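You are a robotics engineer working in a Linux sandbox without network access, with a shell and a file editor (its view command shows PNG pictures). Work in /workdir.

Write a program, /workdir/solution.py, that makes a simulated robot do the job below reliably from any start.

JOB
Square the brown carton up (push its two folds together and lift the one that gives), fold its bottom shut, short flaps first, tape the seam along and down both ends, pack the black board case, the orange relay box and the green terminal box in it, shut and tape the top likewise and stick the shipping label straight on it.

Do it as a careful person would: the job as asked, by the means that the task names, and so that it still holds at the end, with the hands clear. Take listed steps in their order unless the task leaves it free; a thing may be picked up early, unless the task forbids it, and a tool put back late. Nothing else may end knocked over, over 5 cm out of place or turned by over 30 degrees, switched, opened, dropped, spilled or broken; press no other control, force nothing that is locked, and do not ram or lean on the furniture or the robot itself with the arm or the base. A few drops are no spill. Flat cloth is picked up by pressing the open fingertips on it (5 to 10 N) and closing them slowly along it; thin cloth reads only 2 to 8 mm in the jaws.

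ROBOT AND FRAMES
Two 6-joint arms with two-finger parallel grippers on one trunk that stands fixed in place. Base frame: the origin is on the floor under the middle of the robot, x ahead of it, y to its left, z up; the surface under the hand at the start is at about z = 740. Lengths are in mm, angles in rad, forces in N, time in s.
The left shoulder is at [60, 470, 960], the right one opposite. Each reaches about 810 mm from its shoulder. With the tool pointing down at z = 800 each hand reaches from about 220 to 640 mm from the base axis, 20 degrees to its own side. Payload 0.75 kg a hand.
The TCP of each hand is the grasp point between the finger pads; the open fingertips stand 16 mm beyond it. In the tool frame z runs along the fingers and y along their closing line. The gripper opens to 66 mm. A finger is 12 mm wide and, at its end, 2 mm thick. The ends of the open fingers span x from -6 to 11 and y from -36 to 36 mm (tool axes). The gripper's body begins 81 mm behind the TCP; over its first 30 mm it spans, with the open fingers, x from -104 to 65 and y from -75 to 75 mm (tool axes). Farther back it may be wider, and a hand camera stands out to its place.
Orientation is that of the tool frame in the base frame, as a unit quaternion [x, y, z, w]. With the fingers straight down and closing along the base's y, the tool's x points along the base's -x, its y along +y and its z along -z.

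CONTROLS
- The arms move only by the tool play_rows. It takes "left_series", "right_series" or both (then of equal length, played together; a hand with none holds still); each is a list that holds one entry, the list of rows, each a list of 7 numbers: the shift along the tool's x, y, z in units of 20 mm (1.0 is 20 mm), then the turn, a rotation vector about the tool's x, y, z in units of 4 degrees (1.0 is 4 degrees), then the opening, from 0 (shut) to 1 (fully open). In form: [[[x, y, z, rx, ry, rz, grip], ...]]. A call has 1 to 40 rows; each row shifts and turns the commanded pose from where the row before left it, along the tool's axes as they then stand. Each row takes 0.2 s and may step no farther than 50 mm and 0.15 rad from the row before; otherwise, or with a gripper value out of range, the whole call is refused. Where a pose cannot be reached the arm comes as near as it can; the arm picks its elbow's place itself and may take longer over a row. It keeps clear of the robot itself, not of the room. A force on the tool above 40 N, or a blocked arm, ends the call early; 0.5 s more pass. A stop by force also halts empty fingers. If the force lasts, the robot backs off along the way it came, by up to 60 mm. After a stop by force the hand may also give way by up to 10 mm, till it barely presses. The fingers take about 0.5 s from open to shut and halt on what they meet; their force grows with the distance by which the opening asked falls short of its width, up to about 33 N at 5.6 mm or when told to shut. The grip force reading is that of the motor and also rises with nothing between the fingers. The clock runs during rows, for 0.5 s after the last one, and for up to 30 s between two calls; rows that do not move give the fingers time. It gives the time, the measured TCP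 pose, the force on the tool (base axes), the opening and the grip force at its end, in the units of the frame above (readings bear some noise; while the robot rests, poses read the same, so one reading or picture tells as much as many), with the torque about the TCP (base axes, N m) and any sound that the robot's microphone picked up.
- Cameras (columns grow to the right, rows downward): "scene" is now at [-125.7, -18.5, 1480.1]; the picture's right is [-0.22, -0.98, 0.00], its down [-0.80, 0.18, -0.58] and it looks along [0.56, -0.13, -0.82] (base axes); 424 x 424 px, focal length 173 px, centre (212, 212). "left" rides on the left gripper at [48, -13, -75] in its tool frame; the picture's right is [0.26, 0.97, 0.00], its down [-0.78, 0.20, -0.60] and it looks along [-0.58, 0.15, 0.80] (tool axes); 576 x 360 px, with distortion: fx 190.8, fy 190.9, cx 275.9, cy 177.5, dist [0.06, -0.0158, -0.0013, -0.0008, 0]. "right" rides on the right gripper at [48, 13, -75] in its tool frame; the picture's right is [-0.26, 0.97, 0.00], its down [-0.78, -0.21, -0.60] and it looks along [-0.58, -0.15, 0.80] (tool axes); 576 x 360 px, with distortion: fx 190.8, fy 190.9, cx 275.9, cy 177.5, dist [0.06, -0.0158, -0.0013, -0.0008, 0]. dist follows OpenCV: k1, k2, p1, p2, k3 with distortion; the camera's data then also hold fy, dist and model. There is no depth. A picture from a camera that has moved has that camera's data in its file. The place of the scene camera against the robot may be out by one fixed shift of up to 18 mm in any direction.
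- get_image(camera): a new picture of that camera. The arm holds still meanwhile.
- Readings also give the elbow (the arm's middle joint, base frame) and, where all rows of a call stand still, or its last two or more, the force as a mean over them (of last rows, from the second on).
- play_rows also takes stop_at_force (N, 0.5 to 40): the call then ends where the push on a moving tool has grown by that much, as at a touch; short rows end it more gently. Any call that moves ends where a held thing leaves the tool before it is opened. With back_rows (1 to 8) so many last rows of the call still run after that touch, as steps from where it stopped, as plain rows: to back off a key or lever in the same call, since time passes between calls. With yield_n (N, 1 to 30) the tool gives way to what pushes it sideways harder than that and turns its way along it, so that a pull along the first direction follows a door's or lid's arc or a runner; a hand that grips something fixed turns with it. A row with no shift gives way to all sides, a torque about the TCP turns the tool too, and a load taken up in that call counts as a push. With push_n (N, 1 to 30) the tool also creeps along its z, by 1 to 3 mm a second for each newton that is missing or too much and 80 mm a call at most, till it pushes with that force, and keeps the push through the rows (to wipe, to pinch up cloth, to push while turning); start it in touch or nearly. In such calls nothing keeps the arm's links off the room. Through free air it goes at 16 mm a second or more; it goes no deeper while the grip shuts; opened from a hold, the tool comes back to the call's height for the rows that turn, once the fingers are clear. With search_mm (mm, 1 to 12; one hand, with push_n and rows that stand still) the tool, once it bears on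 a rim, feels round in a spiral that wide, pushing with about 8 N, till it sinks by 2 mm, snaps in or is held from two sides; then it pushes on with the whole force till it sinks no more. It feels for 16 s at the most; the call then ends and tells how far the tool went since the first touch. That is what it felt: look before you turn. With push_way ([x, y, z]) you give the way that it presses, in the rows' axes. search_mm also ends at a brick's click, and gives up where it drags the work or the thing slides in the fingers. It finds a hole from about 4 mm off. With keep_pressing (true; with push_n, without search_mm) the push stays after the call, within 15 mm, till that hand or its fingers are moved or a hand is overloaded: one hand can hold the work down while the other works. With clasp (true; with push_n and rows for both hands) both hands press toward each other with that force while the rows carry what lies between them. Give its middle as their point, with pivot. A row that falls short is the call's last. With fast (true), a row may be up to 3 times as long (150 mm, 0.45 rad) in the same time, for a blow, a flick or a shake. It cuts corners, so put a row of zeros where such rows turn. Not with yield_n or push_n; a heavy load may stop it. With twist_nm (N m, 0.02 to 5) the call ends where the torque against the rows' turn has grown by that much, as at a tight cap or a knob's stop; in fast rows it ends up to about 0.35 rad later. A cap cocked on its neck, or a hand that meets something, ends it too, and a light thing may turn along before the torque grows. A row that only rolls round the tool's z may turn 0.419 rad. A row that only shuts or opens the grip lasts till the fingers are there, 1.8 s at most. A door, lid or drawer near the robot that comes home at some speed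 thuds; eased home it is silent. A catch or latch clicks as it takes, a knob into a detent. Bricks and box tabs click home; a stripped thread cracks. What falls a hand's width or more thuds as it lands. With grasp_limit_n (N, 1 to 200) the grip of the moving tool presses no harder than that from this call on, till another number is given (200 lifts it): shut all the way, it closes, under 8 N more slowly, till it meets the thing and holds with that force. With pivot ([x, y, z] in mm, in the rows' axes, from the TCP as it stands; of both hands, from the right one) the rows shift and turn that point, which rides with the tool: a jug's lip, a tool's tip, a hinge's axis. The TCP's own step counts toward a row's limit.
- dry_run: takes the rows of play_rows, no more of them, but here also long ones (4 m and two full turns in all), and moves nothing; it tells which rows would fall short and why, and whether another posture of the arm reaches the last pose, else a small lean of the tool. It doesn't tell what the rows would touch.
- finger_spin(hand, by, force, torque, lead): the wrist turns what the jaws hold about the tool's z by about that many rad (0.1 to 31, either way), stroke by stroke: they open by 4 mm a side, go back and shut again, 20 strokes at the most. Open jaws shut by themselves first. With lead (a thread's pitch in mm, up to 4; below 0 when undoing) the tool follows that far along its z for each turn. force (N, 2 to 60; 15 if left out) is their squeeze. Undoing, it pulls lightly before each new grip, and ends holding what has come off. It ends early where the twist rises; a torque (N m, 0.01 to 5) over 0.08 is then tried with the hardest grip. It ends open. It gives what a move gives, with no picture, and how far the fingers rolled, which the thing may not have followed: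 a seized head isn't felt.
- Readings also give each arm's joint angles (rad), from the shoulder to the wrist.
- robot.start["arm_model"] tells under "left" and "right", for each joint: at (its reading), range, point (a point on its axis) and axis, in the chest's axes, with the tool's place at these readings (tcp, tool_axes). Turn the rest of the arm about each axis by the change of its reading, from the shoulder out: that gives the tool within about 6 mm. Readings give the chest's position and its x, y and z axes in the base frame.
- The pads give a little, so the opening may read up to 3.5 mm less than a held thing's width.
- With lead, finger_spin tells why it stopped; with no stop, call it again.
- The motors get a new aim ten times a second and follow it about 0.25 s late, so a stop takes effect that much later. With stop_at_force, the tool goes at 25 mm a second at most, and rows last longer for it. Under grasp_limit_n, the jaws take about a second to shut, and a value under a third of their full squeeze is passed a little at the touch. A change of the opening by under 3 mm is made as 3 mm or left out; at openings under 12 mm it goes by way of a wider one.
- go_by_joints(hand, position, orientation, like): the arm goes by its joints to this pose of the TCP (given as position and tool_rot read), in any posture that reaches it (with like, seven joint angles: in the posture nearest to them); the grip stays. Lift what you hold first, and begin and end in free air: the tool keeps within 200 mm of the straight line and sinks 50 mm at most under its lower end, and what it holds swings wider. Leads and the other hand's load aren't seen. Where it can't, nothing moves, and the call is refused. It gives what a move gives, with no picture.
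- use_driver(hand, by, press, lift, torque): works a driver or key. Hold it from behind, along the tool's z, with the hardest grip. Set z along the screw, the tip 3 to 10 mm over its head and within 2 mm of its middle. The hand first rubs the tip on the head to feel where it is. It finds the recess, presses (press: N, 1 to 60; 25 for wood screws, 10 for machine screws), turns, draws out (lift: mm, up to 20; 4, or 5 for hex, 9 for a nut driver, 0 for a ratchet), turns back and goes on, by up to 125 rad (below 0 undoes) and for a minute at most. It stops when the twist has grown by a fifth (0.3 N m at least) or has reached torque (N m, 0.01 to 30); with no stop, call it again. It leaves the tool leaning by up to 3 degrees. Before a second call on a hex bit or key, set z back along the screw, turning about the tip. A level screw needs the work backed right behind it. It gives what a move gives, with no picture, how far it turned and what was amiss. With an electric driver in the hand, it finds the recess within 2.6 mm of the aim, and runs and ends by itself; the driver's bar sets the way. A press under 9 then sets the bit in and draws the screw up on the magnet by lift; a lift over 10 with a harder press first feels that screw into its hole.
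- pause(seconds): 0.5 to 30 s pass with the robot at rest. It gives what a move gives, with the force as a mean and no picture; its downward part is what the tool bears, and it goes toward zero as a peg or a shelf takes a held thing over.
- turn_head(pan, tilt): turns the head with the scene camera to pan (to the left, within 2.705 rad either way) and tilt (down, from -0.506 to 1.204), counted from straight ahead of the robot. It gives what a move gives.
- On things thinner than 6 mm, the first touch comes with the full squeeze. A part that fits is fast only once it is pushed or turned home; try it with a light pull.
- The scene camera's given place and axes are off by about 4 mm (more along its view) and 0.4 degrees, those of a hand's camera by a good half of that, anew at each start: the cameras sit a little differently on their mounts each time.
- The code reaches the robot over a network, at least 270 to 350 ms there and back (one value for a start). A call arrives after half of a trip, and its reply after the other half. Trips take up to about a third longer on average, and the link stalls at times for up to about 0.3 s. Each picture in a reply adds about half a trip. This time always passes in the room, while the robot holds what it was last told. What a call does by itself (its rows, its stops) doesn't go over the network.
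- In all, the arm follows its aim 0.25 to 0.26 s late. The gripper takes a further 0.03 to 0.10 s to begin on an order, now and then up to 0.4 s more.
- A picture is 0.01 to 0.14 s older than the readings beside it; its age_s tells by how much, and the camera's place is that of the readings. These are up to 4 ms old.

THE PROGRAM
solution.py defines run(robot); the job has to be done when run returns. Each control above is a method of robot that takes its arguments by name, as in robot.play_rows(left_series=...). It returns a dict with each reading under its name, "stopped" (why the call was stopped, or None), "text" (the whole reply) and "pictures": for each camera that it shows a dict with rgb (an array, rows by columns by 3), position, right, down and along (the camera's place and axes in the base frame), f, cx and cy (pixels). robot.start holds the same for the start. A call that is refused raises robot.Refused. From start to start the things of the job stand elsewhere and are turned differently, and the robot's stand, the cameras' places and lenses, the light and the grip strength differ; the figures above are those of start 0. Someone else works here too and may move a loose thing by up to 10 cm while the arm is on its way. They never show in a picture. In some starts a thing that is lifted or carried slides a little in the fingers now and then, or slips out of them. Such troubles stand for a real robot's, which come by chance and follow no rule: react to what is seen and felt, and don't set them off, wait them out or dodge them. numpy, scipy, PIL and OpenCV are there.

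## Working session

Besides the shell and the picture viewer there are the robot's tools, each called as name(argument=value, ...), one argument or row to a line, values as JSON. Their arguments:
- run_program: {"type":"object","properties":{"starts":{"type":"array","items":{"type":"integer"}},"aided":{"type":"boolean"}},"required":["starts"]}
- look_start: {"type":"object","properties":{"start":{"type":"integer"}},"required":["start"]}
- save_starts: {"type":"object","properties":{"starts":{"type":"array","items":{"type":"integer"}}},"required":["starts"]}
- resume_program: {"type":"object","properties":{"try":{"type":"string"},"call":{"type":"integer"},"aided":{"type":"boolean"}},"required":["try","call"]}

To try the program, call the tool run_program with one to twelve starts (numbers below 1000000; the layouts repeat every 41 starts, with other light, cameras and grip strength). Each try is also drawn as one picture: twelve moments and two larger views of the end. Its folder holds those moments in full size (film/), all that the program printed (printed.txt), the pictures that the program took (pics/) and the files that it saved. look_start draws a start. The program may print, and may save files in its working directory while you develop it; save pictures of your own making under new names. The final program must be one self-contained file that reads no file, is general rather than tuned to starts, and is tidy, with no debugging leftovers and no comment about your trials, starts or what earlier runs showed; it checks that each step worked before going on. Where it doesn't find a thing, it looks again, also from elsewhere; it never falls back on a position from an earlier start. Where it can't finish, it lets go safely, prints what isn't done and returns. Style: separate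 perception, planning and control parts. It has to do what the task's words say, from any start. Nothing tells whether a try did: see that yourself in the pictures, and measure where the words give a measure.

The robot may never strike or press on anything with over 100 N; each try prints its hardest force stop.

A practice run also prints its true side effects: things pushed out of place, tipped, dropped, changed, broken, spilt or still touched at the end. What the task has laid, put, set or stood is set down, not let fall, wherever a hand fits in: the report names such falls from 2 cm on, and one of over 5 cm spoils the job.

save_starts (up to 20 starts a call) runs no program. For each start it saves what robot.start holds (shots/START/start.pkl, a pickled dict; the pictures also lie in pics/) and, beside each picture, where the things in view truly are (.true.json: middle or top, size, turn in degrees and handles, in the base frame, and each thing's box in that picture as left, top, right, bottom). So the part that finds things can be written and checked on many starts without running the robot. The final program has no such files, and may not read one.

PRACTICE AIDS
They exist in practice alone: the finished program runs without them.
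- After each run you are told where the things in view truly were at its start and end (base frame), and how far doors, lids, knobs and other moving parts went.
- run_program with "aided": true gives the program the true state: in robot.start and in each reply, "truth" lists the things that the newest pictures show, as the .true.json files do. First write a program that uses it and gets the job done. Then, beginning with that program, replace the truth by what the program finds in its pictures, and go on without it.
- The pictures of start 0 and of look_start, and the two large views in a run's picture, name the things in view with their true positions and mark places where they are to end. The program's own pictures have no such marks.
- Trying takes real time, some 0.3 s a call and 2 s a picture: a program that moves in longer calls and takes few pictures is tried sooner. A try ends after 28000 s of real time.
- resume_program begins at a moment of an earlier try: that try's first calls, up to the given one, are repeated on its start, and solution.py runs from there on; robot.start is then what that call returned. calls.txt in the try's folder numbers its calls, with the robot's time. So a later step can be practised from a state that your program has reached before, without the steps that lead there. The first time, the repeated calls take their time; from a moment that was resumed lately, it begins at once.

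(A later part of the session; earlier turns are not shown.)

```bash
cd /workdir && sed -n 108,165p src/job.py; cat src/moves.py
```

```text
    def find_lying(self, likeliest):
        return self.find_carton(likeliest, *(likeliest.but(angle=angle) for angle in (30, 2, 60, 80, 15, 45, 100)), give=8)

    def find_flaps(self):
        """Find the standing carton, whose upper flaps have sprung back as far as they have been folded."""
        carton = sprung(self.world.carton)
        front, right, _, left = carton.upper
        return self.find_carton(carton, *(carton.but(upper=(front, right, back, left)) for back in (5, 48) if front > 40))

    def aim(self, planner, look):
        """Go to where a plan begins and look again, till what it is for is seen where the plan has it. Gives the plan."""
        plan = planner()
        for _ in range(4):
            self.hands.approach(plan)
            look()
            plan = planner()
            if all((vec(*self.rig.arms[hand].target.gap(course(plan, hand)[0][0])) < (20, 12)).all() for hand in HANDS if hand in plan[0]):
                return plan
        raise Trouble("a thing does not stay in its place")

    def aim_at(self, shape, hand, planner):
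        return self.aim(lambda: planner(self.world.places[shape]), lambda: self.eyes.closely(shape, hand) or self.find_thing(shape))

    def aim_at_carton(self, planner):
        return self.aim(lambda: planner(self.world.carton), self.find_carton)

    def calibrate(self):
        self.hands.park(*HANDS)
        self.find("flat carton", self.eyes.flat_carton, HANDS)
        views = self.eyes.views(["scene"], Carton)
        for hand in HANDS:
            for q in calibration_postures(hand, self.world.carton, self.hands.obstacles(hand)):
                self.hands.travel(hand, q, margin=50, rest=1)
                views += self.eyes.views([hand], Carton)
            self.hands.park(hand)
        self.eyes.calibrate(views)

    def survey(self):
        self.find_carton()
        for shape in [FEEDER, GUN] + [shapes[0] for shapes in reversed(BOXES.values())]:
            self.find_thing(shape)
        self.hands.park(*HANDS)
        self.eyes.bench()
        self.layout = Layout(self.world)

    # ---- small things
    def pick_box(self, hand, box, grip):
        """Take a box with that grip, or the same from its other end if it has been turned."""
        first = self.world.places[box]

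        def planner(pose):
            self.taken_from = pose @ Pose(R=rot(Z, 180 * int(pose.R[:, 0] @ first.R[:, 0] < 0)))
            if pose.gap(first)[0] > 12 and grasp_merit(hand, self.taken_from @ grip, self.world.blocks(box)) < -0.5:
                raise Trouble(f"the {box.name} is out of the {hand} hand's reach")
            return plan_picking(hand, box, self.taken_from, grip)

        self.hands.perform(self.aim_at(box, hand, planner))
        self.world.loads[hand] = box, grip
# ---------------------------------------------------------------- planning: the moves of each step
# A plan is a list of stages, each the arguments of one Rig.move. A first stage is reached through free air.
NO_PUSH = np.zeros(3)
LEVEL = vec(1, 1, 0)
GUN_WEIGHT = 5.5 * Z
SPLAYED = -33                                  # the angle at which the front flap stays once it has been bent out
SLOTS = dict(zip(BOXES, ((-66, -22), (66, 22), (0, 0))))     # where along the carton a box goes, and the hand's lean there


def leaning(toward, degrees):
    """The tool's z when the hand leans that far from upright, toward a side."""
    return -np.cos(np.radians(degrees)) * Z - np.sin(np.radians(degrees)) * toward


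def slanting(*leans):
    """The tool's z when the hand leans toward several sides at once, each a side and degrees."""
    return unit(-Z - sum(np.tan(np.radians(degrees)) * toward for toward, degrees in leans))


def fingertips(point, R, pressing=NO_PUSH):
    """The tool pose with the axes R whose fingertips, pressing that way, touch the point."""
    return Pose(point - R @ (vec(2, 0, 16) + vec(6, 2, 0) * np.tanh(4 * pressing @ R)), R)


def against(waypoints, down, share=1.0):
    """The pushes with which the other hand keeps the carton in place against those of the waypoints."""
    return [-share * LEVEL * push - down * Z for _, push in waypoints]


def plan_dragging(hand, spot, start, end):
    """A hand presses on a spot of the flat carton and draws it along."""
    first, last = (resting(*place) @ spot for place in (start, end))
    home = LEVEL * (SHOULDER[hand] - (first + last) / 2)
    R = axes(leaning(unit(home), np.interp(np.linalg.norm(home), (420, 620), (15, 42))), x=SENSE[hand] * np.cross(home, Z))
    way = [fingertips(resting(*place) @ spot, R, -Z) for place in np.linspace(start, end, 5)]
    return [{hand: (way[0].shifted(70 * Z), 0)}, {hand: [way[0].shifted(14 * Z), way[0], -8 * Z], "pace": 8},
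            {hand: way[1:], "pace": 10}, {hand: [NO_PUSH, way[-1].shifted(70 * Z)], "pace": 12}]


def together(plans):
    return [functools.reduce(dict.__or__, stages) for stages in zip(*plans)]


def squared(carton):
    """What squaring makes of a lying carton."""
    return carton.but(place=place_of(resting(*carton.place) @ Pose(np.interp(carton.angle, (15, 75), (40, 0)) * X)), angle=88)


class Squaring:
    """The parts of squaring a lying carton. It only gives if its folds are pushed together at the height of their creases.

    floor is how much higher than thought the right hand has felt the bench to be."""

    def __init__(self, carton, floor=0.0):
        self.first, self.base, self.floor = carton.angle, resting(*carton.place), floor
        self.along, self.across = self.base.R[:, :2].T

    def fold(self, angle, side):
        shift = np.ptp(np.interp((self.first, angle), (15, 75), (0, 40)))
        return self.base @ (vec(shift + side * LENGTH / 2, 0, BOARD) + (side > 0) * WIDTH * rot(Y, -angle)[:, 0])

    def stop(self, angle, away=0, up=0):
        """The shut left hand on the bench at the left fold."""
        R = axes(leaning(-self.along, 38), x=-self.across)
        return fingertips(self.fold(angle, -1) - (2 + away) * self.along + (up - 2) * Z, R)

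    def fork(self, angle, away=0, up=0, lean=30, finger=1):
        """The open right hand with its right fingertip (1) or its left one (-1) at the right fold."""
        R = axes(leaning(self.along, lean), x=-self.across)
        tip = self.fold(angle, 1) + away * self.along + (up + self.floor - 1) * Z
        return fingertips(tip, R).shifted(-finger * np.sign(self.along @ R[:, 1]) * OPEN / 2 * R[:, 1])

    def feeling(self):
        """Both hands come down beside the folds; those of a flat carton are low enough for both to feel the bench."""
        first, flat = self.first, self.first < 6
        down = (BENCH + 2 - self.fold(first, 1)[2]) * flat
        return [dict(left=(self.stop(first, 13, 70), 0), right=(self.fork(first, 22, 70), OPEN)),
                dict(left=self.stop(first, 10, 12), right=self.fork(first, 13, down + 12), pace=12, settle=1.5),
                dict(left=(self.stop(first, 8), -4 * Z), right=(self.fork(first, 13, down), -6 * Z * flat), pace=4, rest=1)]

    def gripping(self):
        return [dict(right=(self.fork(self.first, 8), NO_PUSH), pace=4, settle=0.8),
                dict(left=(self.stop(self.first), -2 * Z), right=self.fork(self.first), pace=4)] + self.lifting((self.first,))

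    def lifting(self, *stretches):
        def stage(angles):
            forces = np.interp(angles, (8, 15, 25, 35, 45, 60), (20, 16, 12, 8, 6, 5))
            downs = np.interp(angles, (8, 15, 60, 88), (-2, 0, 0, 4))
            return dict(left=[(self.stop(a), force * self.along + min(down, 0) * Z) for a, force, down in zip(angles, forces, downs)],
                        right=[(self.fork(a), force * unit(self.fold(a, -1) - self.fold(a, 1)) - max(down, 0) * Z)
                               for a, force, down in zip(angles, forces, downs)], pace=10)

        return [stage([angle for angle in angles if angle >= self.first]) for angles in stretches if max(angles) >= self.first]

    def opening(self):
        return self.lifting((8,), (15,), (22, 30))

    def finishing(self):
        """Up to square; then the right hand presses on top, the left one leaves, and the carton is bent over and let back."""
        def pressing(angle, down, up=0):
            return self.fork(angle, -64, BOARD + 1 + up, -8, -1), -down * (Z + np.interp(angle, (88, 100), (0.2, 0)) * self.along)

        return self.lifting((35, 45, 60), (75, 88)) + [
            dict(right=[(self.fork(88, lean=3), -4.5 * self.along - 12 * Z), pressing(88, 22)], pace=10),
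            dict(left=[(self.stop(88, 10, 3), NO_PUSH), self.stop(88, 50, 8)], right=[pressing(91, 22), pressing(100, 20)], pace=8),
            dict(left=self.stop(88, 130, 200)),
            dict(right=[pressing(*point) for point in ((110, 13), (120, 10), (130, 10), (136, 17))], pace=8, rest=3),
            dict(right=[pressing(*point) for point in ((135, 6), (120, 4), (105, 1, 3), (90, 0, 12))], pace=8),
            dict(right=self.fork(88, -40, 60, 10, -1))]

    def plan(self):
        return self.feeling() + self.gripping() + self.opening() + self.finishing()


def plan_pinching(carton, along, lean, camera):
    """The right hand takes the back flap by its faces, with its camera above (1) or below (-1)."""
    flap = carton.flap(BACK, carton.upper[BACK])
    z = flap.R @ vec(-np.sin(np.radians(lean)), -np.cos(np.radians(lean)), 0)
    tool = Pose(flap @ vec(along, FLAP - 17, 0) - 16 * z, axes(z, x=camera * flap.R[:, 1]))
    return [dict(right=(tool.shifted(30 * flap.R[:, 1]).backed(20), 30)), dict(right=tool, pace=8, settle=1.5),
            dict(right=0, rest=3, holds=BOARD)]


def standing_poses(carton, goal, shares, lift):
    """The carton's poses on its way from lying to standing on its open top flaps."""
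    poses = [carton.pose.toward(goal.pose, share) for share in shares]
    for pose, tilt in zip(poses, np.radians(90 * np.array(shares))):
        pose.p[2] = BENCH + lift + BOTTOM_UP * np.sin(tilt) + (WIDTH / 2 + BOARD) * np.cos(tilt)
    return poses


def plan_standing(carton, goal):
    pinching = plan_pinching(carton, 25, 52, 1)
    grip = carton.pose.inv() @ pinching[1]["right"]

    def stage(shares, lift, pace):
        return dict(right=[pose @ grip for pose in standing_poses(carton, goal, shares, lift)], pace=pace)

    return pinching + [stage([0], 20, 6), stage(np.linspace(0.1, 0.5, 5), 20, 12), stage(np.linspace(0.6, 1, 5), 20, 12),
                       stage([1], 3, 4) | dict(holds=BOARD)]


def plan_shifting(carton, tool, goal):
    """The right hand, at tool on the back flap, takes the standing carton to the goal."""
    end = goal.pose @ carton.pose.inv() @ tool
    lift = 15 * Z * (carton.stance == BOTTOM_UP)
    return [dict(right=[(tool.shifted(lift), NO_PUSH), end.shifted(lift), end], pace=8, turn=2, holds=BOARD)]


def on_flap(carton, side, fold, out, along, R, share=0.8, outside=1):
    """Fingertips on an upper flap, `out` from its crease, and the push that bends the crease that far."""
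    flap = carton.flap(side, fold)
    pressing = outside * flap.R[:, 2]
    moment = share * (350 if side in (LEFT, RIGHT) else 520) * np.clip(outside * fold / 12, 0, 1)
    return fingertips(flap @ vec(along, out, -outside * BOARD / 2), R, pressing), moment / out * pressing


def from_end(carton, side, lean):
    outward = -carton.wall(side).R[:, 2]
    return axes(leaning(outward, lean), x=outward)


SHORT_FOLDS = (((0, 62, 1), (12, 62, 1), (30, 62, 1)), ((45, 60, 0.8), (60, 58, 0.8)), ((80, 52, 0.7), (97, 49, 0.6)))


def plan_left_flap(held, holder):
    """While the right hand, at holder, has the back flap, the left one straddles it, folds the left flap in and takes the hold over.

    The left flap jams if the carton is sheared or the back flap leans in; so the right hand first pulls the one square and
    the other out. A push farther from the back wall would shear a carton with an open bottom."""
    carton = held.but(place=place_of(held.pose @ Pose(-WIDTH / 2 * np.cos(np.radians(held.angle)) * X)), angle=90)
    lean, opening = (-7, 40) if held.stance == UPRIGHT else (min(held.upper[BACK], 0), 32)
    pulled = carton.flap(BACK, lean) @ held.flap(BACK, held.upper[BACK]).inv() @ holder

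    def at(fold, out, share):
        return on_flap(carton, LEFT, fold, out, (WIDTH + BOARD) / 2, from_end(carton, LEFT, 48), share)

    ways = [[at(*fold) for fold in folds] for folds in SHORT_FOLDS]
    return ([dict(left=(at(-24, 62, 0)[0], opening)), dict(right=(pulled, -4 * Z), pace=4, turn=3)]
            + [dict(left=way, right=against(way, 4), pace=8, within=20) for way in ways]
            + [dict(left=at(86, 51, 0.35), pace=8), dict(left=0, rest=2, holds=BOARD), dict(right=(30, NO_PUSH), rest=1)])


def sprung(carton):
    """The carton as its upper flaps spring back when the hands leave them."""
    front, right, back, left = carton.upper
    short = 88 if front > 40 else 45
    return carton.but(upper=(min(front, 48), min(right, short), 48 if back > 42 else min(back, 10), min(left, short)))


def leaned_flap(carton, tool, fold):
    """Where a tool that pinches the upright back flap is when that has been folded so far."""
    return carton.flap(BACK, fold) @ carton.flap(BACK, 0).inv() @ tool


def plan_right_flap(carton, holder):
    """The right hand folds the right flap in; the left one, at holder, leans the back flap over both short ones."""
    def at(fold, out, share):
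        return on_flap(carton, RIGHT, fold, out, np.interp(fold, (20, 70), (-15, 10)), from_end(carton, RIGHT, 45), share)

    ways = [[at(*fold) for fold in folds] for folds in SHORT_FOLDS]
    return ([dict(right=(at(-22, 62, 0)[0], 0))] + [dict(right=way, left=against(way, 7), pace=8, within=24) for way in ways]
            + [dict(left=[(leaned_flap(carton, holder, fold), -7 * Z) for fold in (10, 20, 30, 38)], turn=3),
               dict(right=(ways[-1][-1][0].backed(90), NO_PUSH), pace=12)])


def plan_front_flap(carton, holder):
    """The right hand folds the front flap down and keeps it there; the left one makes way, then lets go of the back flap."""
    outward, rightward = -carton.wall(FRONT).R[:, 2], carton.pose.R[:, 0]

    def stage(*folds):
        way = []
        for fold, out, lean, share in folds:
            z = slanting((outward, lean), (rightward, 40))
            way.append(on_flap(carton, FRONT, fold, out, -35, axes(z, y=np.cross(z, rightward)), share))
        return dict(right=way, left=against(way, 7), pace=8)

    ready, upright = stage((-20, 62, 25, 0))["right"][0][0], [leaned_flap(carton, holder, fold) for fold in (-10, -20, -32)]
    splay = SPLAYED * (carton.stance == UPRIGHT)
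    return [dict(right=(ready.shifted(splay * (0.2 * Z - 1.3 * outward)), 0)), dict(right=ready, pace=8),
            stage((0, 62, 25, 1), (12, 62, 25, 1), (30, 62, 25, 1), (42, 60, 22, 0.8)), dict(left=upright, turn=3),
            stage((60, 58, 18, 0.8), (75, 55, 12, 0.8), (90, 52, 8, 0.8)),
            dict(right=-15 * Z, left=NO_PUSH), dict(left=26, rest=1), dict(left=upright[-1].backed(80), pace=12)]


def astride_seam(carton, fold):
    """The open left hand with one fingertip on the back flap; when that is down, the other is on the front flap."""
    flap, out = carton.flap(BACK, fold), np.interp(fold, (20, 45, 70, 90), (60, 55, 48, 42.6))
    R = from_end(carton, LEFT, 45)
    return (Pose(flap @ vec(-55, out, -BOARD / 2) - 34 * carton.pose.R[:, 1] - R @ vec(8, 0, 16), R),
            416 / out * np.clip((fold - 15) / 25, 0, 1) * flap.R[:, 2])


def plan_back_flap(carton):
    """The left hand folds the back flap down and holds both long flaps."""
    ready = astride_seam(carton, 5)[0]
    ways = [[astride_seam(carton, fold) for fold in folds] for folds in ((20, 35, 50), (65, 80, 90))]
    return ([dict(left=(ready.shifted(40 * Z), OPEN)), dict(left=ready, pace=10, settle=1.5)]
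            + [dict(left=way, right=against(way, 15, 0.5), pace=8) for way in ways] + [dict(left=-22 * Z, right=-5 * Z)])


def plan_holding(carton):
    """The left hand presses both long flaps down, which have been folded before."""
    tool = astride_seam(carton, 90)[0]
    return [dict(left=(tool.shifted(85 * Z), OPEN)), dict(left=(tool.shifted(25 * Z), -12 * Z), pace=6),
            dict(left=(tool, -22 * Z), pace=6)]


def plan_steadying(carton, side):
    """The shut left hand presses on the shut carton, at its back beside the tape gun's way or at its front beside the label."""
    spot, heading, lean, force = ((-75, 58), -40, 60, 21) if side == BACK else ((-95, -45), 0, 45, 12)
    R = axes(leaning(carton.pose.R @ rot(Z, heading) @ -X, lean), x=-Z)
    tool = fingertips(carton.top @ vec(*spot, 0), R, -Z)
    return [dict(left=(tool.shifted(30 * Z), 0)), dict(left=tool, pace=6), dict(left=-force * Z)]


def gun_raised(gun, roll, pitch=0, yaw=0):
    """The gun rolled up on the edge of its side plate, then raised and swung about its nose."""
    return gun.turned(rot(Z, yaw) @ rot(gun.R[:, 1], pitch) @ rot(gun.R[:, 0], roll), gun @ vec(141, -62, 0))


def plan_gun_grasp(gun, roll, grip=GUN_GRIP):
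    tool = gun @ grip
    tool = tool.turned(rot(gun.R[:, 0], roll), tool.p).shifted(0.3 * max(roll - 6, 0) * Z)
    return [dict(right=(tool.backed(70), 42)), dict(right=tool.backed(8), pace=10, settle=1.5), dict(right=tool, pace=5),
            dict(right=0, rest=3, holds=22)]


def plan_gun_sliding(gun, goal):
    grasp = plan_gun_grasp(gun, 0, GUN_GRIP @ Pose(R=rot(Z, 180)))
    end = goal @ gun.inv() @ grasp[2]["right"]
    return grasp + [dict(right=(end, 2 * Z), pace=8, turn=2, holds=22), dict(right=(42, NO_PUSH), rest=2),
                    dict(right=end.backed(70), pace=12)]


def gun_over(roller, way, pitch):
    """The gun on edge with its roller at that point, going that way; its nose points back (0), down (90) or ahead (180)."""
    nose = leaning(way, 90 - pitch)
    R = np.column_stack([nose, np.cross(np.cross(Z, way), nose), np.cross(Z, way)])
    return Pose(roller - R @ ROLLER, R)


def roller_at(carton, grip, s, z, pitch, push=(0, 0), lead=0):
    """The waypoint for the roller s along the seam, leftward, and z above it; lead makes up for the grip's give."""
    way = -carton.pose.R[:, 0]
    tool = gun_over(carton.top.p + s * way + z * Z, way, pitch) @ grip
    return tool.turned(rot(np.cross(Z, way), -lead), tool.p), GUN_WEIGHT + push[0] * way + push[1] * Z


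def plan_gun_lifting(gun, carton):
    """The gun would pivot in the fingers by its weight; so its nose stays on the bench till it stands on edge and hangs steeply."""
    raising = [gun_raised(gun, *angles) @ GUN_GRIP for angles in ((20,), (45,), (60,), (68, 12, -20), (78, 28, -40))]
    carrying = [roller_at(carton, GUN_GRIP, *point) for point in ((-220, 10, 100), (-150, 60, 95))]
    return [dict(right=[(tool, 3 * Z) for tool in raising], turn=4),
            dict(right=[(raising[-1].shifted(40 * Z), GUN_WEIGHT)] + carrying, holds=22)]


def plan_gun_laying(gun, carton, roll):
    """The way back from above the carton, to lay the gun down at its place."""
    raising, carrying = (stage["right"][::-1] for stage in plan_gun_lifting(gun, carton))
    tool = gun @ GUN_GRIP
    tool = tool.turned(rot(gun.R[:, 0], roll), tool.p).shifted(0.7 * roll * Z)
    return [dict(right=carrying, holds=22), dict(right=raising[0], pace=5), dict(right=raising[1:] + [(tool, NO_PUSH)], turn=4),
            dict(right=42, rest=2), dict(right=tool.backed(70), pace=12)]


def plan_rolling(carton, grip, legs, rise=0.0):
    """Take the roller through some lists of points, raised by so much, while the left hand holds the carton down and against it."""
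    ways = [[roller_at(carton, grip, s, z + rise, *rest) for s, z, *rest in leg] for leg in legs]
    return [dict(right=way, left=against(way, 21), pace=6, turn=3, holds=22) for way in ways]


def tape_strokes():
    """The roller's strokes, each as its way there through the air and its legs; the last way takes it off over the blade.

    The fingers can hold the gun only on its way down an end. So one strip goes from the top down the right end,
    and the other overlaps it along the whole seam and goes down the left end. The stroke that has no way goes on
    from the one before, once the left hand has made room for it."""
    def down(way, *points):
        z, pitch = points[0]
        first, *rest = [(124 * way, z, pitch, (-8 * way, -3.4), -2 * way) for z, pitch in points]
        return [[(138 * way, z + 2, pitch), (127 * way, z + 2, pitch), first], rest[:2], rest[2:]]

    def along(start, end, pitch, lead):
        way = np.sign(end - start)
        return [[(start, 22, pitch), (start, 13, pitch, (0, -3), lead / 2), (start, 10, pitch, (0, -12), lead)],
                *([(s, 10, 84 + 20 * way, (3 * way, -12))] for s in np.linspace(start + 14 * way, end, int(abs(end - start) / 40) + 2))]

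    return [([(-50, 40, 76), (-50, 22, 76)], along(-50, -88, 76, 0)),
            ([(-92, 20, 68), (-125, 20, 100), (-136, 5, 130), (-138, -9, 142)], down(-1, (-11, 142), (-17, 142), (-32, 142), (-45, 142))),
            ([(-136, -40, 142), (-136, 5, 125), (-128, 24, 110), (-104, 22, 98)], along(-104, 5, 98, -2)),
            ([], along(-9, 100, 98, -2)),
            ([(102, 20, 100), (125, 20, 70), (136, 5, 40), (138, -13, 22)], down(1, (-15, 22), (-21, 22), (-32, 24), (-47, 27))),
            ([(135, -44, 40), (190, -48, 70), (240, -40, 88), (200, 50, 80), (100, 70, 85)], [])]


def turning_pose(carton, goal, share, lift):
    """The carton on its way over: the axes that it has when upright."""
    tilt, flip = np.radians(180 * share), Pose(R=rot(X, 180))
    pose = (carton.pose @ flip).toward(goal.pose @ flip, min(1, 2.5 * share)) @ Pose(R=rot(X, 180 * share))
    pose.p[2] = BENCH + lift + (BOTTOM_UP if share < 0.5 else UPRIGHT) * abs(np.cos(tilt)) + (WIDTH / 2 + BOARD) * np.sin(tilt)
    return pose


def plan_turning(carton, goal):
    """Clasp the carton by its ends, lift it and turn it over."""
    def stage(shares, lift, push=10, gap=0, opening=OPEN, **manner):
        for hand in HANDS:
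            manner[hand] = []
            for share in shares:
                hold = turning_pose(carton, goal, share, lift) @ Pose(12 * Z, rot(X, 20 * (hand == "left")))
                inward, tilt = -SENSE[hand] * hold.R[:, 0], np.radians(14 * (2 * share - 1))
                R = axes(np.cos(tilt) * inward - np.sin(tilt) * hold.R[:, 2], x=-hold.R[:, 2])
                manner[hand].append((fingertips(hold.p - (LENGTH / 2 + BOARD + gap) * inward, R, inward), opening, push * inward))
        return manner

    return ([stage([0], 25, 0, 30), stage([0], 0, 0, 15, settle=1.5), stage([0], 0, 0, pace=6), stage([0], 0), stage([0], 15, pace=6)]
            + [stage(shares, 15, pace=10, turn=3) for shares in np.linspace(0.05, 1, 20).reshape(4, 5)]
            + [stage([1], 1, pace=4), stage([1], 1, 0), stage([1], 25, 0, 30, pace=8), stage([1], 90, 0, 40)])


def plan_splaying(carton):
    """While the right hand holds the back flap, the left one bends the front flap out, which makes room for packing."""
    inward = carton.wall(FRONT).R[:, 2]
    R = axes(slanting((inward, 5), (-carton.pose.R[:, 0], 46)), x=-inward)

    def way(*folds):
        return [on_flap(carton, FRONT, fold, 62, 45, R, share, -1) for fold, share in folds]

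    ready = way((0, 0))[0][0].shifted(18 * inward)
    ways = [way((0, 1), (-12, 1), (-24, 1)), way((-36, 1), (-48, 1)), way((-60, 1)), way((-50, 0.4), (-35, 0), (-15, 0))]
    return ([dict(left=(ready.shifted(40 * Z), 0)), dict(left=ready, pace=10)]
            + [dict(left=points, right=against(points, 6), pace=6) for points in ways]
            + [dict(left=ways[-1][-1][0].shifted(50 * Z), right=NO_PUSH)])


def box_grip(end, lean, camera, offset, height=10):
    """The tool's pose on a box: leaning toward an end, its camera on that side (1) or the other, offset away from that end."""
    return fingertips(vec(-end * offset, 0, height), axes(leaning(end * X, lean), x=camera * end * X))


def packing_grip(box, end):
    return box_grip(end, 22, 1, box.size[0] / 2 - 16, 12)


def plan_picking(hand, box, pose, grip):
    tool = pose @ grip
    return [{hand: (tool.shifted(65 * Z), OPEN)}, {hand: tool.shifted(28 * Z), "pace": 10, "settle": 1.5}, {hand: tool, "pace": 6},
            {hand: 0, "rest": 2, "holds": box.size[1]}, {hand: (tool.shifted(50 * Z), 1.5 * Z), "pace": 10, "holds": box.size[1]}]


def plan_placing(hand, box, pose, grip):
    tool = pose @ grip
    return [{hand: tool.shifted(50 * Z)}, {hand: tool.shifted(12 * Z), "pace": 10, "settle": 1.5, "holds": box.size[1]},
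            {hand: tool, "pace": 4}, {hand: (OPEN, NO_PUSH), "rest": 2}, {hand: tool.shifted(65 * Z)}]


def in_carton(carton, box, grip, x, lean, lift):
    """The pose of a box that lies across the carton, x along it and rolled by lean, with the fingers near the front wall."""
    pose = Pose((0, box.size[0] / 2 - 63, 0), rot(Z, 90 * np.sign(grip.R[0, 0])))
    pose = pose.turned(rot(Y, -lean), pose @ grip @ vec(2, 0, 16))
    lowest = points_on(placed(pose, box.hull))[:, 2].min()
    return carton.pose @ pose.shifted(vec(x, 0, lift - lowest + SUNK + BOARD / 2 - HEIGHT / 2))


def plan_packing(carton, box, grip):
    (x, lean), width = SLOTS[box.name], box.size[1]
    above, inside, *down = (in_carton(carton, box, grip, share * x, tilt * lean, lift) @ grip
                            for share, tilt, lift in ((0, 0, 190), (0, 0, 45), (0.5, 0.8, 25), (1, 1, 10), (1, 1, 2)))
    return [dict(right=(above, 1.5 * Z)), dict(right=inside, pace=10, holds=width), dict(right=down[:2], pace=6, turn=3),
            dict(right=down[2], pace=4), dict(right=(width + 12, NO_PUSH), rest=3), dict(right=down[2].backed(28), pace=6),
            dict(right=[inside, above], pace=12)]


def label_grip(pitch, turn):
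    """The tool's pose on the label's end, fingers above and below; the hand comes from turn degrees to the left."""
    R = rot(Y, pitch) @ rot(Z, -turn) @ axes(X, x=Y)
    return fingertips(vec(14 - LABEL.size[0] / 2, 0, 0), R)


def plan_label_taking(feeder, turn):
    label = feeder @ LABEL_ON_FEEDER
    tool, out = label @ label_grip(15, turn), -label.R[:, 0]
    return [dict(left=(tool.backed(45), 24)), dict(left=tool.backed(20), pace=8, settle=1.5), dict(left=tool, pace=6),
            dict(left=0, rest=3), dict(left=tool.shifted(40 * out + 12 * Z), pace=5),
            dict(left=[tool.shifted(70 * out + 55 * Z), tool.shifted(70 * out + 110 * Z)], pace=8)]


def label_goal(carton):
    return carton.top @ Pose(30 * Y)


def over_label(label, s, z, opening, force=0):
    """The right hand's fingertips z above the laid label and s along it."""
    return fingertips(label @ vec(s, 0, z), axes(leaning(label.R[:, 0], 35), x=label.R[:, 0])), opening, -force * Z


def plan_label_laying(label, turn):
    """The left hand lays the label from its drooping end on; the right one holds it while the left one slips out."""
    def held(s, z, pitch):
        return (label @ label_grip(pitch, turn)).shifted(label.R @ vec(s, 0, z))

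    return ([dict(left=held(14, 75, 15), right=over_label(label, 105, 55, 50))]
            + [dict(left=held(*point), pace=5) for point in ((13, 48, 15), (7, 30, 18), (2, 15, 21), (0, 3, 23))]
            + [dict(right=[over_label(label, 40, 20, 50), over_label(label, 40, 0, 50), over_label(label, 40, 0, 50, 6)], pace=6),
               dict(right=[over_label(label, 40, 8, 50), over_label(label, 5, 12, 50), over_label(label, 5, 0, 50, 6)], pace=6),
               dict(left=(held(0, 9, 23), 12), rest=2), dict(left=held(0, 11, 23).shifted(-35 * label.R[:, 0]), pace=4),
               dict(left=held(-80, 60, 23)), dict(right=over_label(label, 5, 25, 50))])


def plan_label_pressing(label):
    """The right hand draws its fingertips over the whole label."""
    strokes = [dict(right=[over_label(label, -52, 12, opening), over_label(label, -52, 0, opening, 6),
                           over_label(label, 52, 0, opening, 6), over_label(label, 52, 12, opening)], pace=8) for opening in (64, 36, 10)]
    return [dict(right=over_label(label, 5, 25, 50))] + strokes + [dict(right=over_label(label, 80, 70, OPEN))]
```

```bash
cd /workdir && ls -la --time-style=full-iso runs/067_start15/pics | sed -n '4p;$p'; ls runs | tail -15; cat v/aud | head -30; sed -n 1,170p src/dev.py | head -120
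```

```text
-rw-r--r-- 1 agent agent    195 1970-01-01 00:00:00.000000000 +0000 542_scene.json
-rw-r--r-- 1 agent agent 300819 1970-01-01 00:00:00.000000000 +0000 689_right.png
065_start27
065_start3
065_start5
065_start8
066_start0
066_start10
066_start11
066_start12
066_start15
066_start16
066_start4
066_start6
066_start7
066_start9
067_start15
#!/bin/bash
cd /workdir; n=$#; h=$(( (n+1)/2 ))
(timeout 560 python3 v/audit.py ${@:1:$h} > /tmp/a1.txt 2>&1 & [ $n -gt 1 ] && timeout 560 python3 v/audit.py ${@:$((h+1))} > /tmp/a2.txt 2>&1; wait)
cat /tmp/a1.txt /tmp/a2.txt | sed -E 's/ [bog]:L\(3[2-6][05] -[35][05] (155|-25)\)//g; s/G\([^)]*\)(s|[0-9]+)/G\1/g; s/ (Gs )?G12//g; s/ Gs \|/ |/' | cut -c1-260
# ---------------------------------------------------------------- dev only
import pickle, glob, os, io, time, traceback, builtins
np.set_printoptions(precision=1,suppress=True,linewidth=200)
SHAPES={s.name:s for s in (FEEDER,GUN,LABEL)}|{n+'+'*i:s for n,ss in BOXES.items() for i,s in enumerate(ss)}
TRUE_NAME={GUN:'blue tape gun'}
class _P(pickle.Pickler):
    def persistent_id(s,o):
        if isinstance(o,Shape): return ('shape',[k for k,s in SHAPES.items() if s is o][0])
        if isinstance(o,type) and o.__name__ in ('Pose','Carton','Arm','BenchMap','Layout','World'): return ('class',o.__name__)
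class _U(pickle.Unpickler):
    def persistent_load(s,k): return SHAPES[k[1]] if k[0]=='shape' else globals()[k[1]]
def dumps(o): f=io.BytesIO(); _P(f,4).dump(o); return f.getvalue()
def loads(b): return _U(io.BytesIO(b)).load()
def snapshot(job,full=True):
    rest={k:v for k,v in job.__dict__.items() if k not in ('rig','eyes','hands','world','left','right') and not callable(v) and (full or k!='layout')}
    return dumps(({h:a.__dict__ for h,a in job.rig.arms.items()},(job.rig.mounts,job.rig.gains),job.world,rest))
def restore(job,b):
    arms,m,world,rest=loads(b)
    if isinstance(m,dict): job.rig.mounts=m
    else: job.rig.mounts,job.rig.gains=m
    for h in HANDS: job.rig.arms[h].__dict__.update(arms[h])
    job.world.__dict__.update(world.__dict__); job.__dict__.update(rest)
    if job.layout: job.layout.world=job.world
def run_dir(run):
    ds=glob.glob('/workdir/runs/*'); num=lambda d:int(os.path.basename(d).split('_')[0])
    if '_' in run and not run.startswith('_'): a,b=run.split('_'); return [d for d in ds if num(d)==int(a) and d.endswith('_start'+b.replace('start',''))][0]
    if run.startswith('_'): ds=[d for d in ds if d.endswith('_start'+run[1:])]
    elif run!='last': ds=[d for d in ds if num(d)==int(run)]
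    return max(ds,key=num)
def records(run,upto=10**9):
    """all records of a run, with those of the runs it was resumed from"""
    f=open(run_dir(run)+'/calls.pkl','rb')
    try:
        while 1:
            r=pickle.load(f)
            if r[0]=='parent': yield from records(r[2],min(upto,r[1]))
            elif r[1]>upto: return
            else: yield r
    except (EOFError,pickle.UnpicklingError): pass
LOG=None
SNAP=lambda n,job:False
def log(*a): builtins.print(*a,file=LOG,flush=True)
I_=lambda v:'('+' '.join('%.0f'%x for x in v)+')'
class Tap:
    def __init__(s,robot,start,old={},n=0):
        s.robot,s.start,s.old,s.n=robot,start,old,n; s.Refused=robot.Refused if robot else RuntimeError
        s.out=open('calls.pkl','wb') if robot else open(os.devnull,'wb'); s.warned=False; s.reply=None
    def put(s,*r): pickle.dump(r,s.out); s.out.flush()
    def snap(s,cams=('scene','left','right')):
        if s.robot is None or s.n+1 in s.old: return
        for c in cams: r=s.robot.get_image(camera=c); s.n+=1; s.put('call',s.n,'get_image',dict(camera=c,auto=True),r)
        log('!#%d auto pictures'%s.n)
    def __getattr__(s,name):
        def f(**kw):
            s.reply=None
            while s.n+1 in s.old and s.old[s.n+1][1].get('auto'): s.n+=1; s.put('call',s.n,*s.old[s.n])
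            s.live=s.n+1 not in s.old
            if s.n+1 in s.old:
                n0,k0,r=s.old.pop(s.n+1) if s.robot else s.old[s.n+1]
                if n0!=name or k0.get('camera')!=kw.get('camera'): raise SystemExit('replay: call %d is %s, was %s'%(s.n+1,name,n0))
                for k in kw:
                    if not s.warned and k.endswith('series') and (k not in k0 or np.shape(kw[k])!=np.shape(k0[k]) or np.abs(np.array(kw[k])-k0[k]).max()>.02): log('! replay differs from call',s.n+1); s.warned=True
                kw=k0
            elif s.robot is None: raise SystemExit('end of record')
            else: r=getattr(s.robot,name)(**kw)
            s.n+=1; s.put('call',s.n,name,kw,r); s.reply=r
            return r
        return f
def true_carton(T,seen):
    A=[];B=[]
    for n,v in (('front bottom flap',-X),('front top flap',X),('back bottom flap',X),('back top flap',-X),('left wall',-Y),('back wall',-Y)):
        n='brown carton '+n
        if n in seen: A.append(v); B.append(T[n]['axis'])
    if 'brown carton' not in seen or len(A)<2 or np.linalg.matrix_rank(A)<2: return None
    R=Rotation.align_vectors(B,A)[0].as_matrix(); th=T['brown carton left wall']['now']; F=Pose(vec(*T['brown carton']['centre'])+1.6*R[:,2],R)
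    return F,Pose(F@vec(75*np.cos(np.radians(th)),0,75*np.sin(np.radians(th))),R),th
def instrument(job,tap):
    rig,eyes,W=job.rig,job.eyes,job.world; T={}; said={}; S=dict(seen=set(),t=0)
    def state():
        o=''
        for n in sorted(S['seen']):
            t=T[n]
            if 'now' in t and n not in('brown carton back wall','brown carton right wall') and abs(t['now']-said.get(n,0))>(1.5 if 'wall' in n else 3): said[n]=t['now']; o+=' '+''.join(w[0] for w in n.split()[2:-1]).upper()+('w=%.0f' if 'wall' in n else '=%.0f')%t['now']
            if 'now' not in t and 'centre' in t and 'yaw' in t:
                v=np.r_[t['centre'],t['yaw'],t.get('tilt',0)]
                if np.abs(v-said.get(n,0)).max()>2.5 and not (n=='blue tape gun' and 'right' in W.loads): o+=' |%s %s y%d t%s'%(n.split()[-1 if n[:2] in('br','sh','la') or 'gun' in n else 0],I_(t['centre']),t['yaw'],t.get('tilt')); said[n]=v
        return o
    call0=rig.call
    def call(name,**kw):
        targets={h:a.target for h,a in rig.arms.items()}
        try: return call0(name,**kw)
        finally:
            r=tap.reply
            if r:
                for t in r.get('truth') or []: T[t['name']]=t
                S['seen']={t['name'] for t in r.get('truth') or []}; S['t']=r.get('time_s',S['t'])
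                extra=[l for l in r['text'].split('\n') if not l.startswith(('time_s','left_','right_','chest','head','left joints','right joints','stops so far','stopped in'))] if name!='get_image' else []
                o='#%d'%tap.n+(' '+kw['camera'] if name=='get_image' else ' J' if name!='play_rows' else '')
                for h,a in rig.arms.items():
                    if h+'_series' in kw or kw.get('hand')==h:
                        m=a.pose; o+=' %s%s e%s%.0f'%(h[0].upper(),I_(m.p),I_(m.p-targets[h].p),m.gap(targets[h])[1])+(' F%s'%I_(r[h+'_wrist_force']) if a.push.any() or r['stopped'] else '')+(' g%.1f'%a.gap if a.gap>a.opening+.8 else '')
                log(('!' if extra or r['stopped'] else '')+o+state(),*[e[:160] for e in extra],(r['stopped'] or '')[:70])
                if name=='play_rows' and (r['stopped'] or len(next(iter(kw.values()))[0])<40 and any(h+'_series' in kw and a.pose.gap(targets[h])[0]>20 for h,a in rig.arms.items())) or SNAP(tap.n,job): tap.snap()
    rig.call=call
    def told(name,args,r):
        if name in('carton','flat_carton','calibrate'):
            c=W.carton; o='' if c is None else '%s %s a%.0f %s'%({LYING:'ly',BOTTOM_UP:'bu',UPRIGHT:'up'}[c.stance],I_(c.place),c.angle,I_(c.upper)); t=true_carton(T,S['seen'])
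            if t and c: F,B,th=t; o+=' err%s a%.0f'%(I_(np.r_[(c.pose.p-B.p),wrap(c.place[2]-place_of(B)[2])]),th)
            if name=='calibrate': o+=' '+' '.join(I_(10*np.degrees(a.zero)) for a in rig.arms.values())+I_(rig.mounts['scene'].p)
            return o
        if name in('thing','closely'):
            shs=[a for a in args if isinstance(a,Shape)]; sh=([s for s in shs if s in W.places]+shs)[0]; p=W.places.get(sh); n=TRUE_NAME.get(sh,sh.name); o=sh.name.split()[0]+(str(BOXES[sh.name].index(sh) or '') if isinstance(sh,Box) else '')
            if p: o+=I_(place_of(p))
            if p and n in S['seen']: d=place_of(p)-vec(*T[n]['centre'][:2],T[n]['yaw']+90*(sh is FEEDER)); d[2]=wrap(d[2],sh.period); o+=' err'+I_(d)
            return o
        if name=='gun_grip': d=r.inv()@GUN_GRIP; return I_(d.p)+I_(np.degrees(rotvec(d.R)))
        if name=='bench': return 'near %.0f left %.0f leaflet %s'%(W.map.near,W.map.left,I_(W.map.leaflet[0].p))
        return ' '.join(a for a in args if isinstance(a,str))
    scores=[]
    def scored(name):
```

View /workdir/runs/066_start11/film.png

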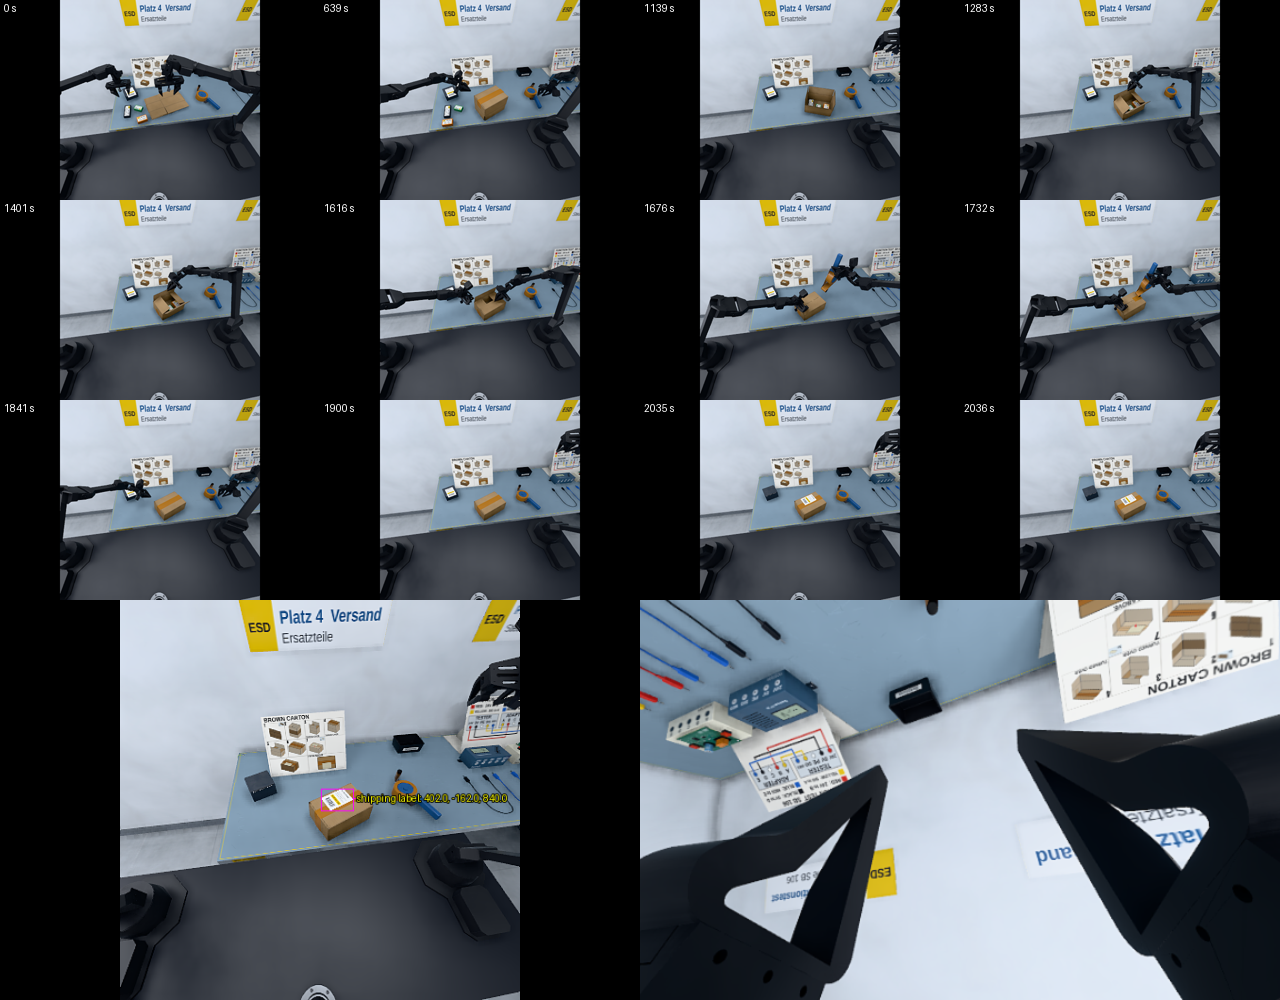

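```bash
cd /workdir && (v/aud 0 3 9 12 20 33 > /tmp/aud.txt 2>&1 &) ; ./tr 66 2>/dev/null | cut -c1-250; ./lg 66_11 2>/dev/null | cut -c1-200 | grep -n "label (" | tail -3;  ./lg 66_11 2>/dev/null | cut -c1-200 | grep "^\*.* carton" | tail -1
```

```text
0 FAIL 1463 s @11#523,560,599,638 the left fingers read 0 mm instead of 3 mm [shut]
4 FAIL 1558 s @12#600 the tape does not take [make_stroke < lay_strips < t]; @12#624,640,659 the flaps do not lie flat [check_pressing < hold_shut <]
6 FAIL 1800 s @11#527,587 stopped in row 6 (left hand): the force on the tool  [shut]; @12#703 the tape does not take [make_stroke < lay_strips < t]; @12#726,742,758 the flaps do not lie flat [check_pressing < hold_shut <]
7 FAIL 1865 s @2#102 the carton does not give [push_folds < square_up]; @11#552 stopped in row 5 (left hand): the force on the tool  [shut]; @11#629 the flaps do not lie flat [check_pressing < shut]; @12#760 the tape does not take [make_stroke < lay_
9 FAIL 669 s @2#152 the carton does not give [push_folds < square_up]; @4#279 the carton is not to be seen [find < find_carton < folded ]; @4#285,291,297 the right arm cannot reach all the way [approach < aim < aim_at_cart]
10 FAIL 1707 s @2#102 the carton does not give [push_folds < square_up]; @11#505 the left fingers read 0 mm instead of 3 mm [shut]; @11#577,644 the flaps do not lie flat [check_pressing < shut]; @11#717 the carton is not to be seen [find < find_carto
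11 OK 2035 s @11#533,588,639 the carton is not to be seen [find < find_carton < folded ]
12 FAIL 1986 s @2#133 stopped in row 5 (left hand): the force on the tool ; @8#440 the left fingers read 0 mm instead of 54 mm [pick_box < move_box < pack]; @11#644,717 the flaps do not lie flat [check_pressing < shut]; @11#793,881 the carton is not 
15 FAIL 1493 s @11#517,551,585 the left fingers read 0 mm instead of 3 mm [shut]; @11#644 stopped in row 6 (left hand): the force on the tool  [shut]
16 FAIL 2071 s @10#457 the left fingers read 0 mm instead of 46 mm [pick_box < move_box < pack]; @10#492 stopped in row 5 (right hand): the held thing left t [pick_box < pack]; @11#555 the left fingers read 0 mm instead of 3 mm [shut]; @11#610 stoppe
1029:#841 L(383 -110 854) e(2 -2 5)1 |label (402 -159 847) y-155 t1
1033:#845 L(367 -80 859) e(2 -4 3)1 |label (402 -158 840) y-156 t0
1050:#862 R(433 -213 864) e(0 -0 -1)0 |label (404 -163 840) y-156 t0
*867 carton up (380 -175 -66) a90 (90 90 90 90) f0.88
```

```bash
cd /workdir && for s in 7 9 10; do ./lg 66_$s 2>/dev/null | awk '/^@2/{f=1} /^@3/{f=0} f' | grep -B12 -A1 "does not give" | cut -c1-170; echo; done
```

```text
#92 R(474 -367 784) e(0 0 0)0
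#93 L(382 5 752) e(1 1 -1)0 F(-9 11 11) R(474 -367 770) e(1 0 -1)0 F(-3 -2 7)
#94 R(474 -363 779) e(2 -1 2)0
#95 R(471 -361 777) e(-1 1 -1)1
#96 R(472 -361 777) e(-0 1 0)0
#97 L(385 -2 753) e(2 2 -1)1 F(-7 10 8) R(470 -355 776) e(-1 -0 -1)0
#98 L(383 -4 753) e(-0 -0 -1)0 F(-5 19 5) R(470 -353 776) e(-1 1 -2)0 F(9 -18 -4)
#99 L(382 -6 754) e(-1 -1 -0)0 F(-7 20 6) R(469 -353 791) e(-1 -0 -1)1 F(12 -16 -6)
#100 L(382 -5 752) e(-1 -1 -1)0 F(-5 15 4) R(468 -353 809) e(-1 -3 -2)0 F(8 -14 -6)
#101 L(386 -10 753) e(1 4 -1)1 F(-11 20 7) R(471 -351 847) e(3 -6 1)1 F(3 -11 -4)
#102 L(381 -5 753) e(-1 -1 -1)0 F(3 5 -8) R(468 -354 776) e(-2 1 -1)1 F(-4 -18 4)
! at push_folds:2301 < square_up:2283
! Trouble: the carton does not give
#103 R(478 -384 829) e(1 0 -0)0

#142 L(356 -56 825) e(0 -1 1)0 R(504 -423 847) e(1 -0 -1)0
#143 L(357 -57 765) e(0 0 -1)0 R(500 -416 785) e(0 -1 1)0
#144 R(499 -413 783) e(-1 1 -0)0
#145 L(357 -57 752) e(-0 2 -2)0 F(-8 12 13) R(497 -414 770) e(-3 -0 -1)0 F(-5 0 12)
#146 R(498 -409 776) e(-0 1 -0)0
#147 L(361 -65 752) e(1 2 -2)0 F(-8 13 10) R(495 -402 776) e(0 0 -1)0
#148 L(360 -67 752) e(-1 0 -2)1 F(-7 17 3) R(495 -398 776) e(-1 4 -1)1 F(14 -15 -6)
#149 L(360 -67 752) e(-1 0 -2)0 F(-8 18 6) R(492 -399 791) e(-3 2 -2)1 F(9 -16 -6)
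#150 L(360 -68 752) e(-1 -1 -1)1 F(-5 11 3) R(491 -397 809) e(-2 0 -2)1 F(12 -13 -4)
#151 L(364 -74 752) e(-1 3 -2)0 F(-12 23 9) R(494 -398 847) e(3 -5 -0)1 F(8 -11 -4)
#152 L(360 -68 753) e(-0 -1 -1)0 F(4 -0 -10) R(494 -399 776) e(-1 3 -1)1 F(-3 -16 5)
! at push_folds:2301 < square_up:2283
! Trouble: the carton does not give
#153 R(506 -430 828) e(-0 -0 -0)1

#92 L(366 -2 824) e(-1 0 0)0 R(490 -379 848) e(1 0 0)0
#93 L(368 -5 767) e(0 0 1)1 R(487 -371 784) e(1 -0 0)0
#94 L(368 -6 753) e(0 1 -1)0 F(-7 11 10) R(485 -372 772) e(-1 -1 1)0 F(-7 -2 12)
#95 R(486 -366 780) e(2 -0 1)0
#96 R(484 -366 778) e(-1 0 -0)0
#97 L(373 -12 753) e(2 3 -1)0 F(-6 10 8) R(481 -359 777) e(-1 -0 -1)0
#98 L(368 -16 752) e(-3 -1 -2)1 F(-5 13 5) R(480 -355 777) e(-2 4 -1)1 F(8 -16 -4)
#99 L(368 -16 752) e(-2 -1 -1)0 F(-4 14 4) R(479 -354 793) e(-2 3 -1)1 F(12 -16 -5) |carton (399 -135 747) y-72 t2
#100 L(368 -16 753) e(-3 -1 -1)1 F(-3 10 2) R(478 -353 811) e(-2 0 -1)1 F(13 -13 -4) |carton (399 -135 752) y-72 t5
#101 L(373 -20 753) e(-0 4 -1)0 F(-10 19 7) R(479 -352 847) e(0 -3 -2)1 F(3 -10 -4) |carton (402 -137 762) y-73 t11
#102 L(369 -16 754) e(-2 -1 0)0 F(6 3 -8) R(480 -355 776) e(-2 4 -2)1 F(-5 -16 6) |carton (400 -134 743) y-73 t1
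! at push_folds:2301 < square_up:2283
! Trouble: the carton does not give
#103 R(491 -386 829) e(-0 1 -1)0 |carton (382 -149 748) y-74 t3
```

```bash
cd /workdir && ./lg 66_12 120 134 2>/dev/null | cut -c1-190; echo; ./lg 66_12 428 445 2>/dev/null | cut -c1-190; echo; ./lg 66_16 446 460 2>/dev/null | cut -c1-190; ./lg 66_16 484 500 2>/dev/null | cut -c1-190
```

```text
05:28:32
== 066_start12
!#121 auto pictures
#122 L(472 20 784) e(20 10 9)2 g45.1
!#125 auto pictures
#126 L(470 19 784) e(19 9 9)2 g45.1 |green (479 18 779) y1 t63
!#129 auto pictures
!#130 L(468 17 785) e(16 7 21)2 F(-4 6 2) g45.1 stopped in row 5 (left hand): the force on the tool passed its limit a
!#133 auto pictures
! Trouble: a move ended early: stopped in row 5 (left hand): the force on the tool passed its limit at 40 N (the readings are from after the stop); the commanded pose is now the measured one
#134 L(429 -2 810) e(-39 -19 -25)4 g45.1 |green (438 -3 804) y-1 t60

05:28:32
== 066_start12
#428 L(512 191 828) e(-2 0 -3)1
#429 L(515 190 831) e(0 -0 0)0
#430 left
*430 closely black(516 189 155) err(-3 1 0) f0.99
#431 L(516 190 833) e(2 0 2)1
#432 L(514 192 793) e(0 2 -1)1 |black (588 194 753) y-21 t0
#433 L(512 190 793) e(-2 1 -1)0
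#434 L(515 188 795) e(1 -1 1)0
#435 L(515 187 796) e(1 -2 2)0
#436 L(519 186 781) e(5 -3 15)2 |black (593 192 753) y-21 t0
#437 L(527 195 781) e(12 5 15)2 |black (587 171 753) y-19 t0
!#440 auto pictures
! at move:1826 < perform:1992 < pick_box:2179 < move_box:2210 < pack:2456
! Trouble: the left fingers read 0 mm instead of 54 mm
#441 R(444 -300 1016) e(-1 3 -4)0
#442 L(500 196 826) e(-0 -1 2)0 |black (581 170 753) y-18 t0
#443 R(325 -496 1267) e(1 1 -1)0
#444 L(324 496 1267) e(0 -0 -1)1
@8 pack the black board case (#444, 1051 s, cpu 55)
#445 scene
*445 carton up (386 -255 -111) a92 (-31 0 2 1) f0.90

05:28:32
== 066_start16
#446 right
*446 share right orange 0.04
#447 R(324 -497 1266) e(0 -0 -2)0
@10 pack the green terminal box (#447, 1087 s, cpu 66)
#448 scene
*448 carton up (384 -256 -109) a89 (-38 1 3 1) f0.89
#449 scene
*449 thing green(457 105 107) err(2 -2 2) s0.90 f0.62
#450 L(455 109 831) e(-0 2 0)0
#451 L(456 106 831) e(0 -1 0)0
#452 left
*452 closely green(459 104 105) err(4 -3 -0) f1.00
#453 L(457 105 830) e(-2 -1 -1)0
#454 L(460 105 795) e(1 -1 1)0 |green (476 157 755) y-71 t0
#455 L(458 105 794) e(-0 -1 -0)0
#456 L(460 101 776) e(2 -4 10)2 |green (477 155 759) y-71 t6
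#457 L(463 103 776) e(5 -3 10)2 |green (465 154 755) y-67 t0
! at move:1826 < perform:1992 < pick_box:2179 < move_box:2210 < pack:2456
! Trouble: the left fingers read 0 mm instead of 46 mm
#458 R(287 -494 1312) e(1 -1 -2)0
#459 L(453 119 824) e(-1 -2 -0)1 |green (457 160 755) y-65 t0
#460 R(324 -498 1267) e(-0 -1 -1)0
05:28:32
== 066_start16
#484 right
*484 closely green(333 -36 155) err(3 -3 -1) f1.00
#485 R(346 -41 834) e(-2 1 1)1
#486 R(347 -42 795) e(-1 0 -0)0
#487 R(346 -43 767) e(-2 -0 -1)0
#488 R(346 -43 766) e(-1 -1 -1)0 g45.2
!#489 R(347 -42 813) e(-0 1 -4)1 F(1 2 1) |green (333 -34 755) y-24 t0 stopped in row 5 (right hand): the held thing left the tool; the comma
!#492 auto pictures
! at play:1799 < move:1821 < perform:1992 < pick_box:2179 < pack:2458
! Trouble: a move ended early: stopped in row 5 (right hand): the held thing left the tool; the commanded pose is now the measured one
#493 R(328 -30 880) e(2 3 11)1
#494 L(287 492 1312) e(1 -1 -2)0
#495 R(321 -500 1269) e(-3 -4 2)1
#496 J R(313 -496 1261) e(-11 1 -6)3
#497 L(325 496 1267) e(1 -0 -0)0
@10 pack the green terminal box (#497, 1190 s, cpu 69)
#498 scene
*498 carton up (384 -256 -109) a89 (-38 1 3 1) f0.89
#499 scene
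*499 thing green(335 -37 156) err(2 -3 -0) s0.88 f0.74
#500 R(314 -496 1260) e(-3 -0 -1)0
```

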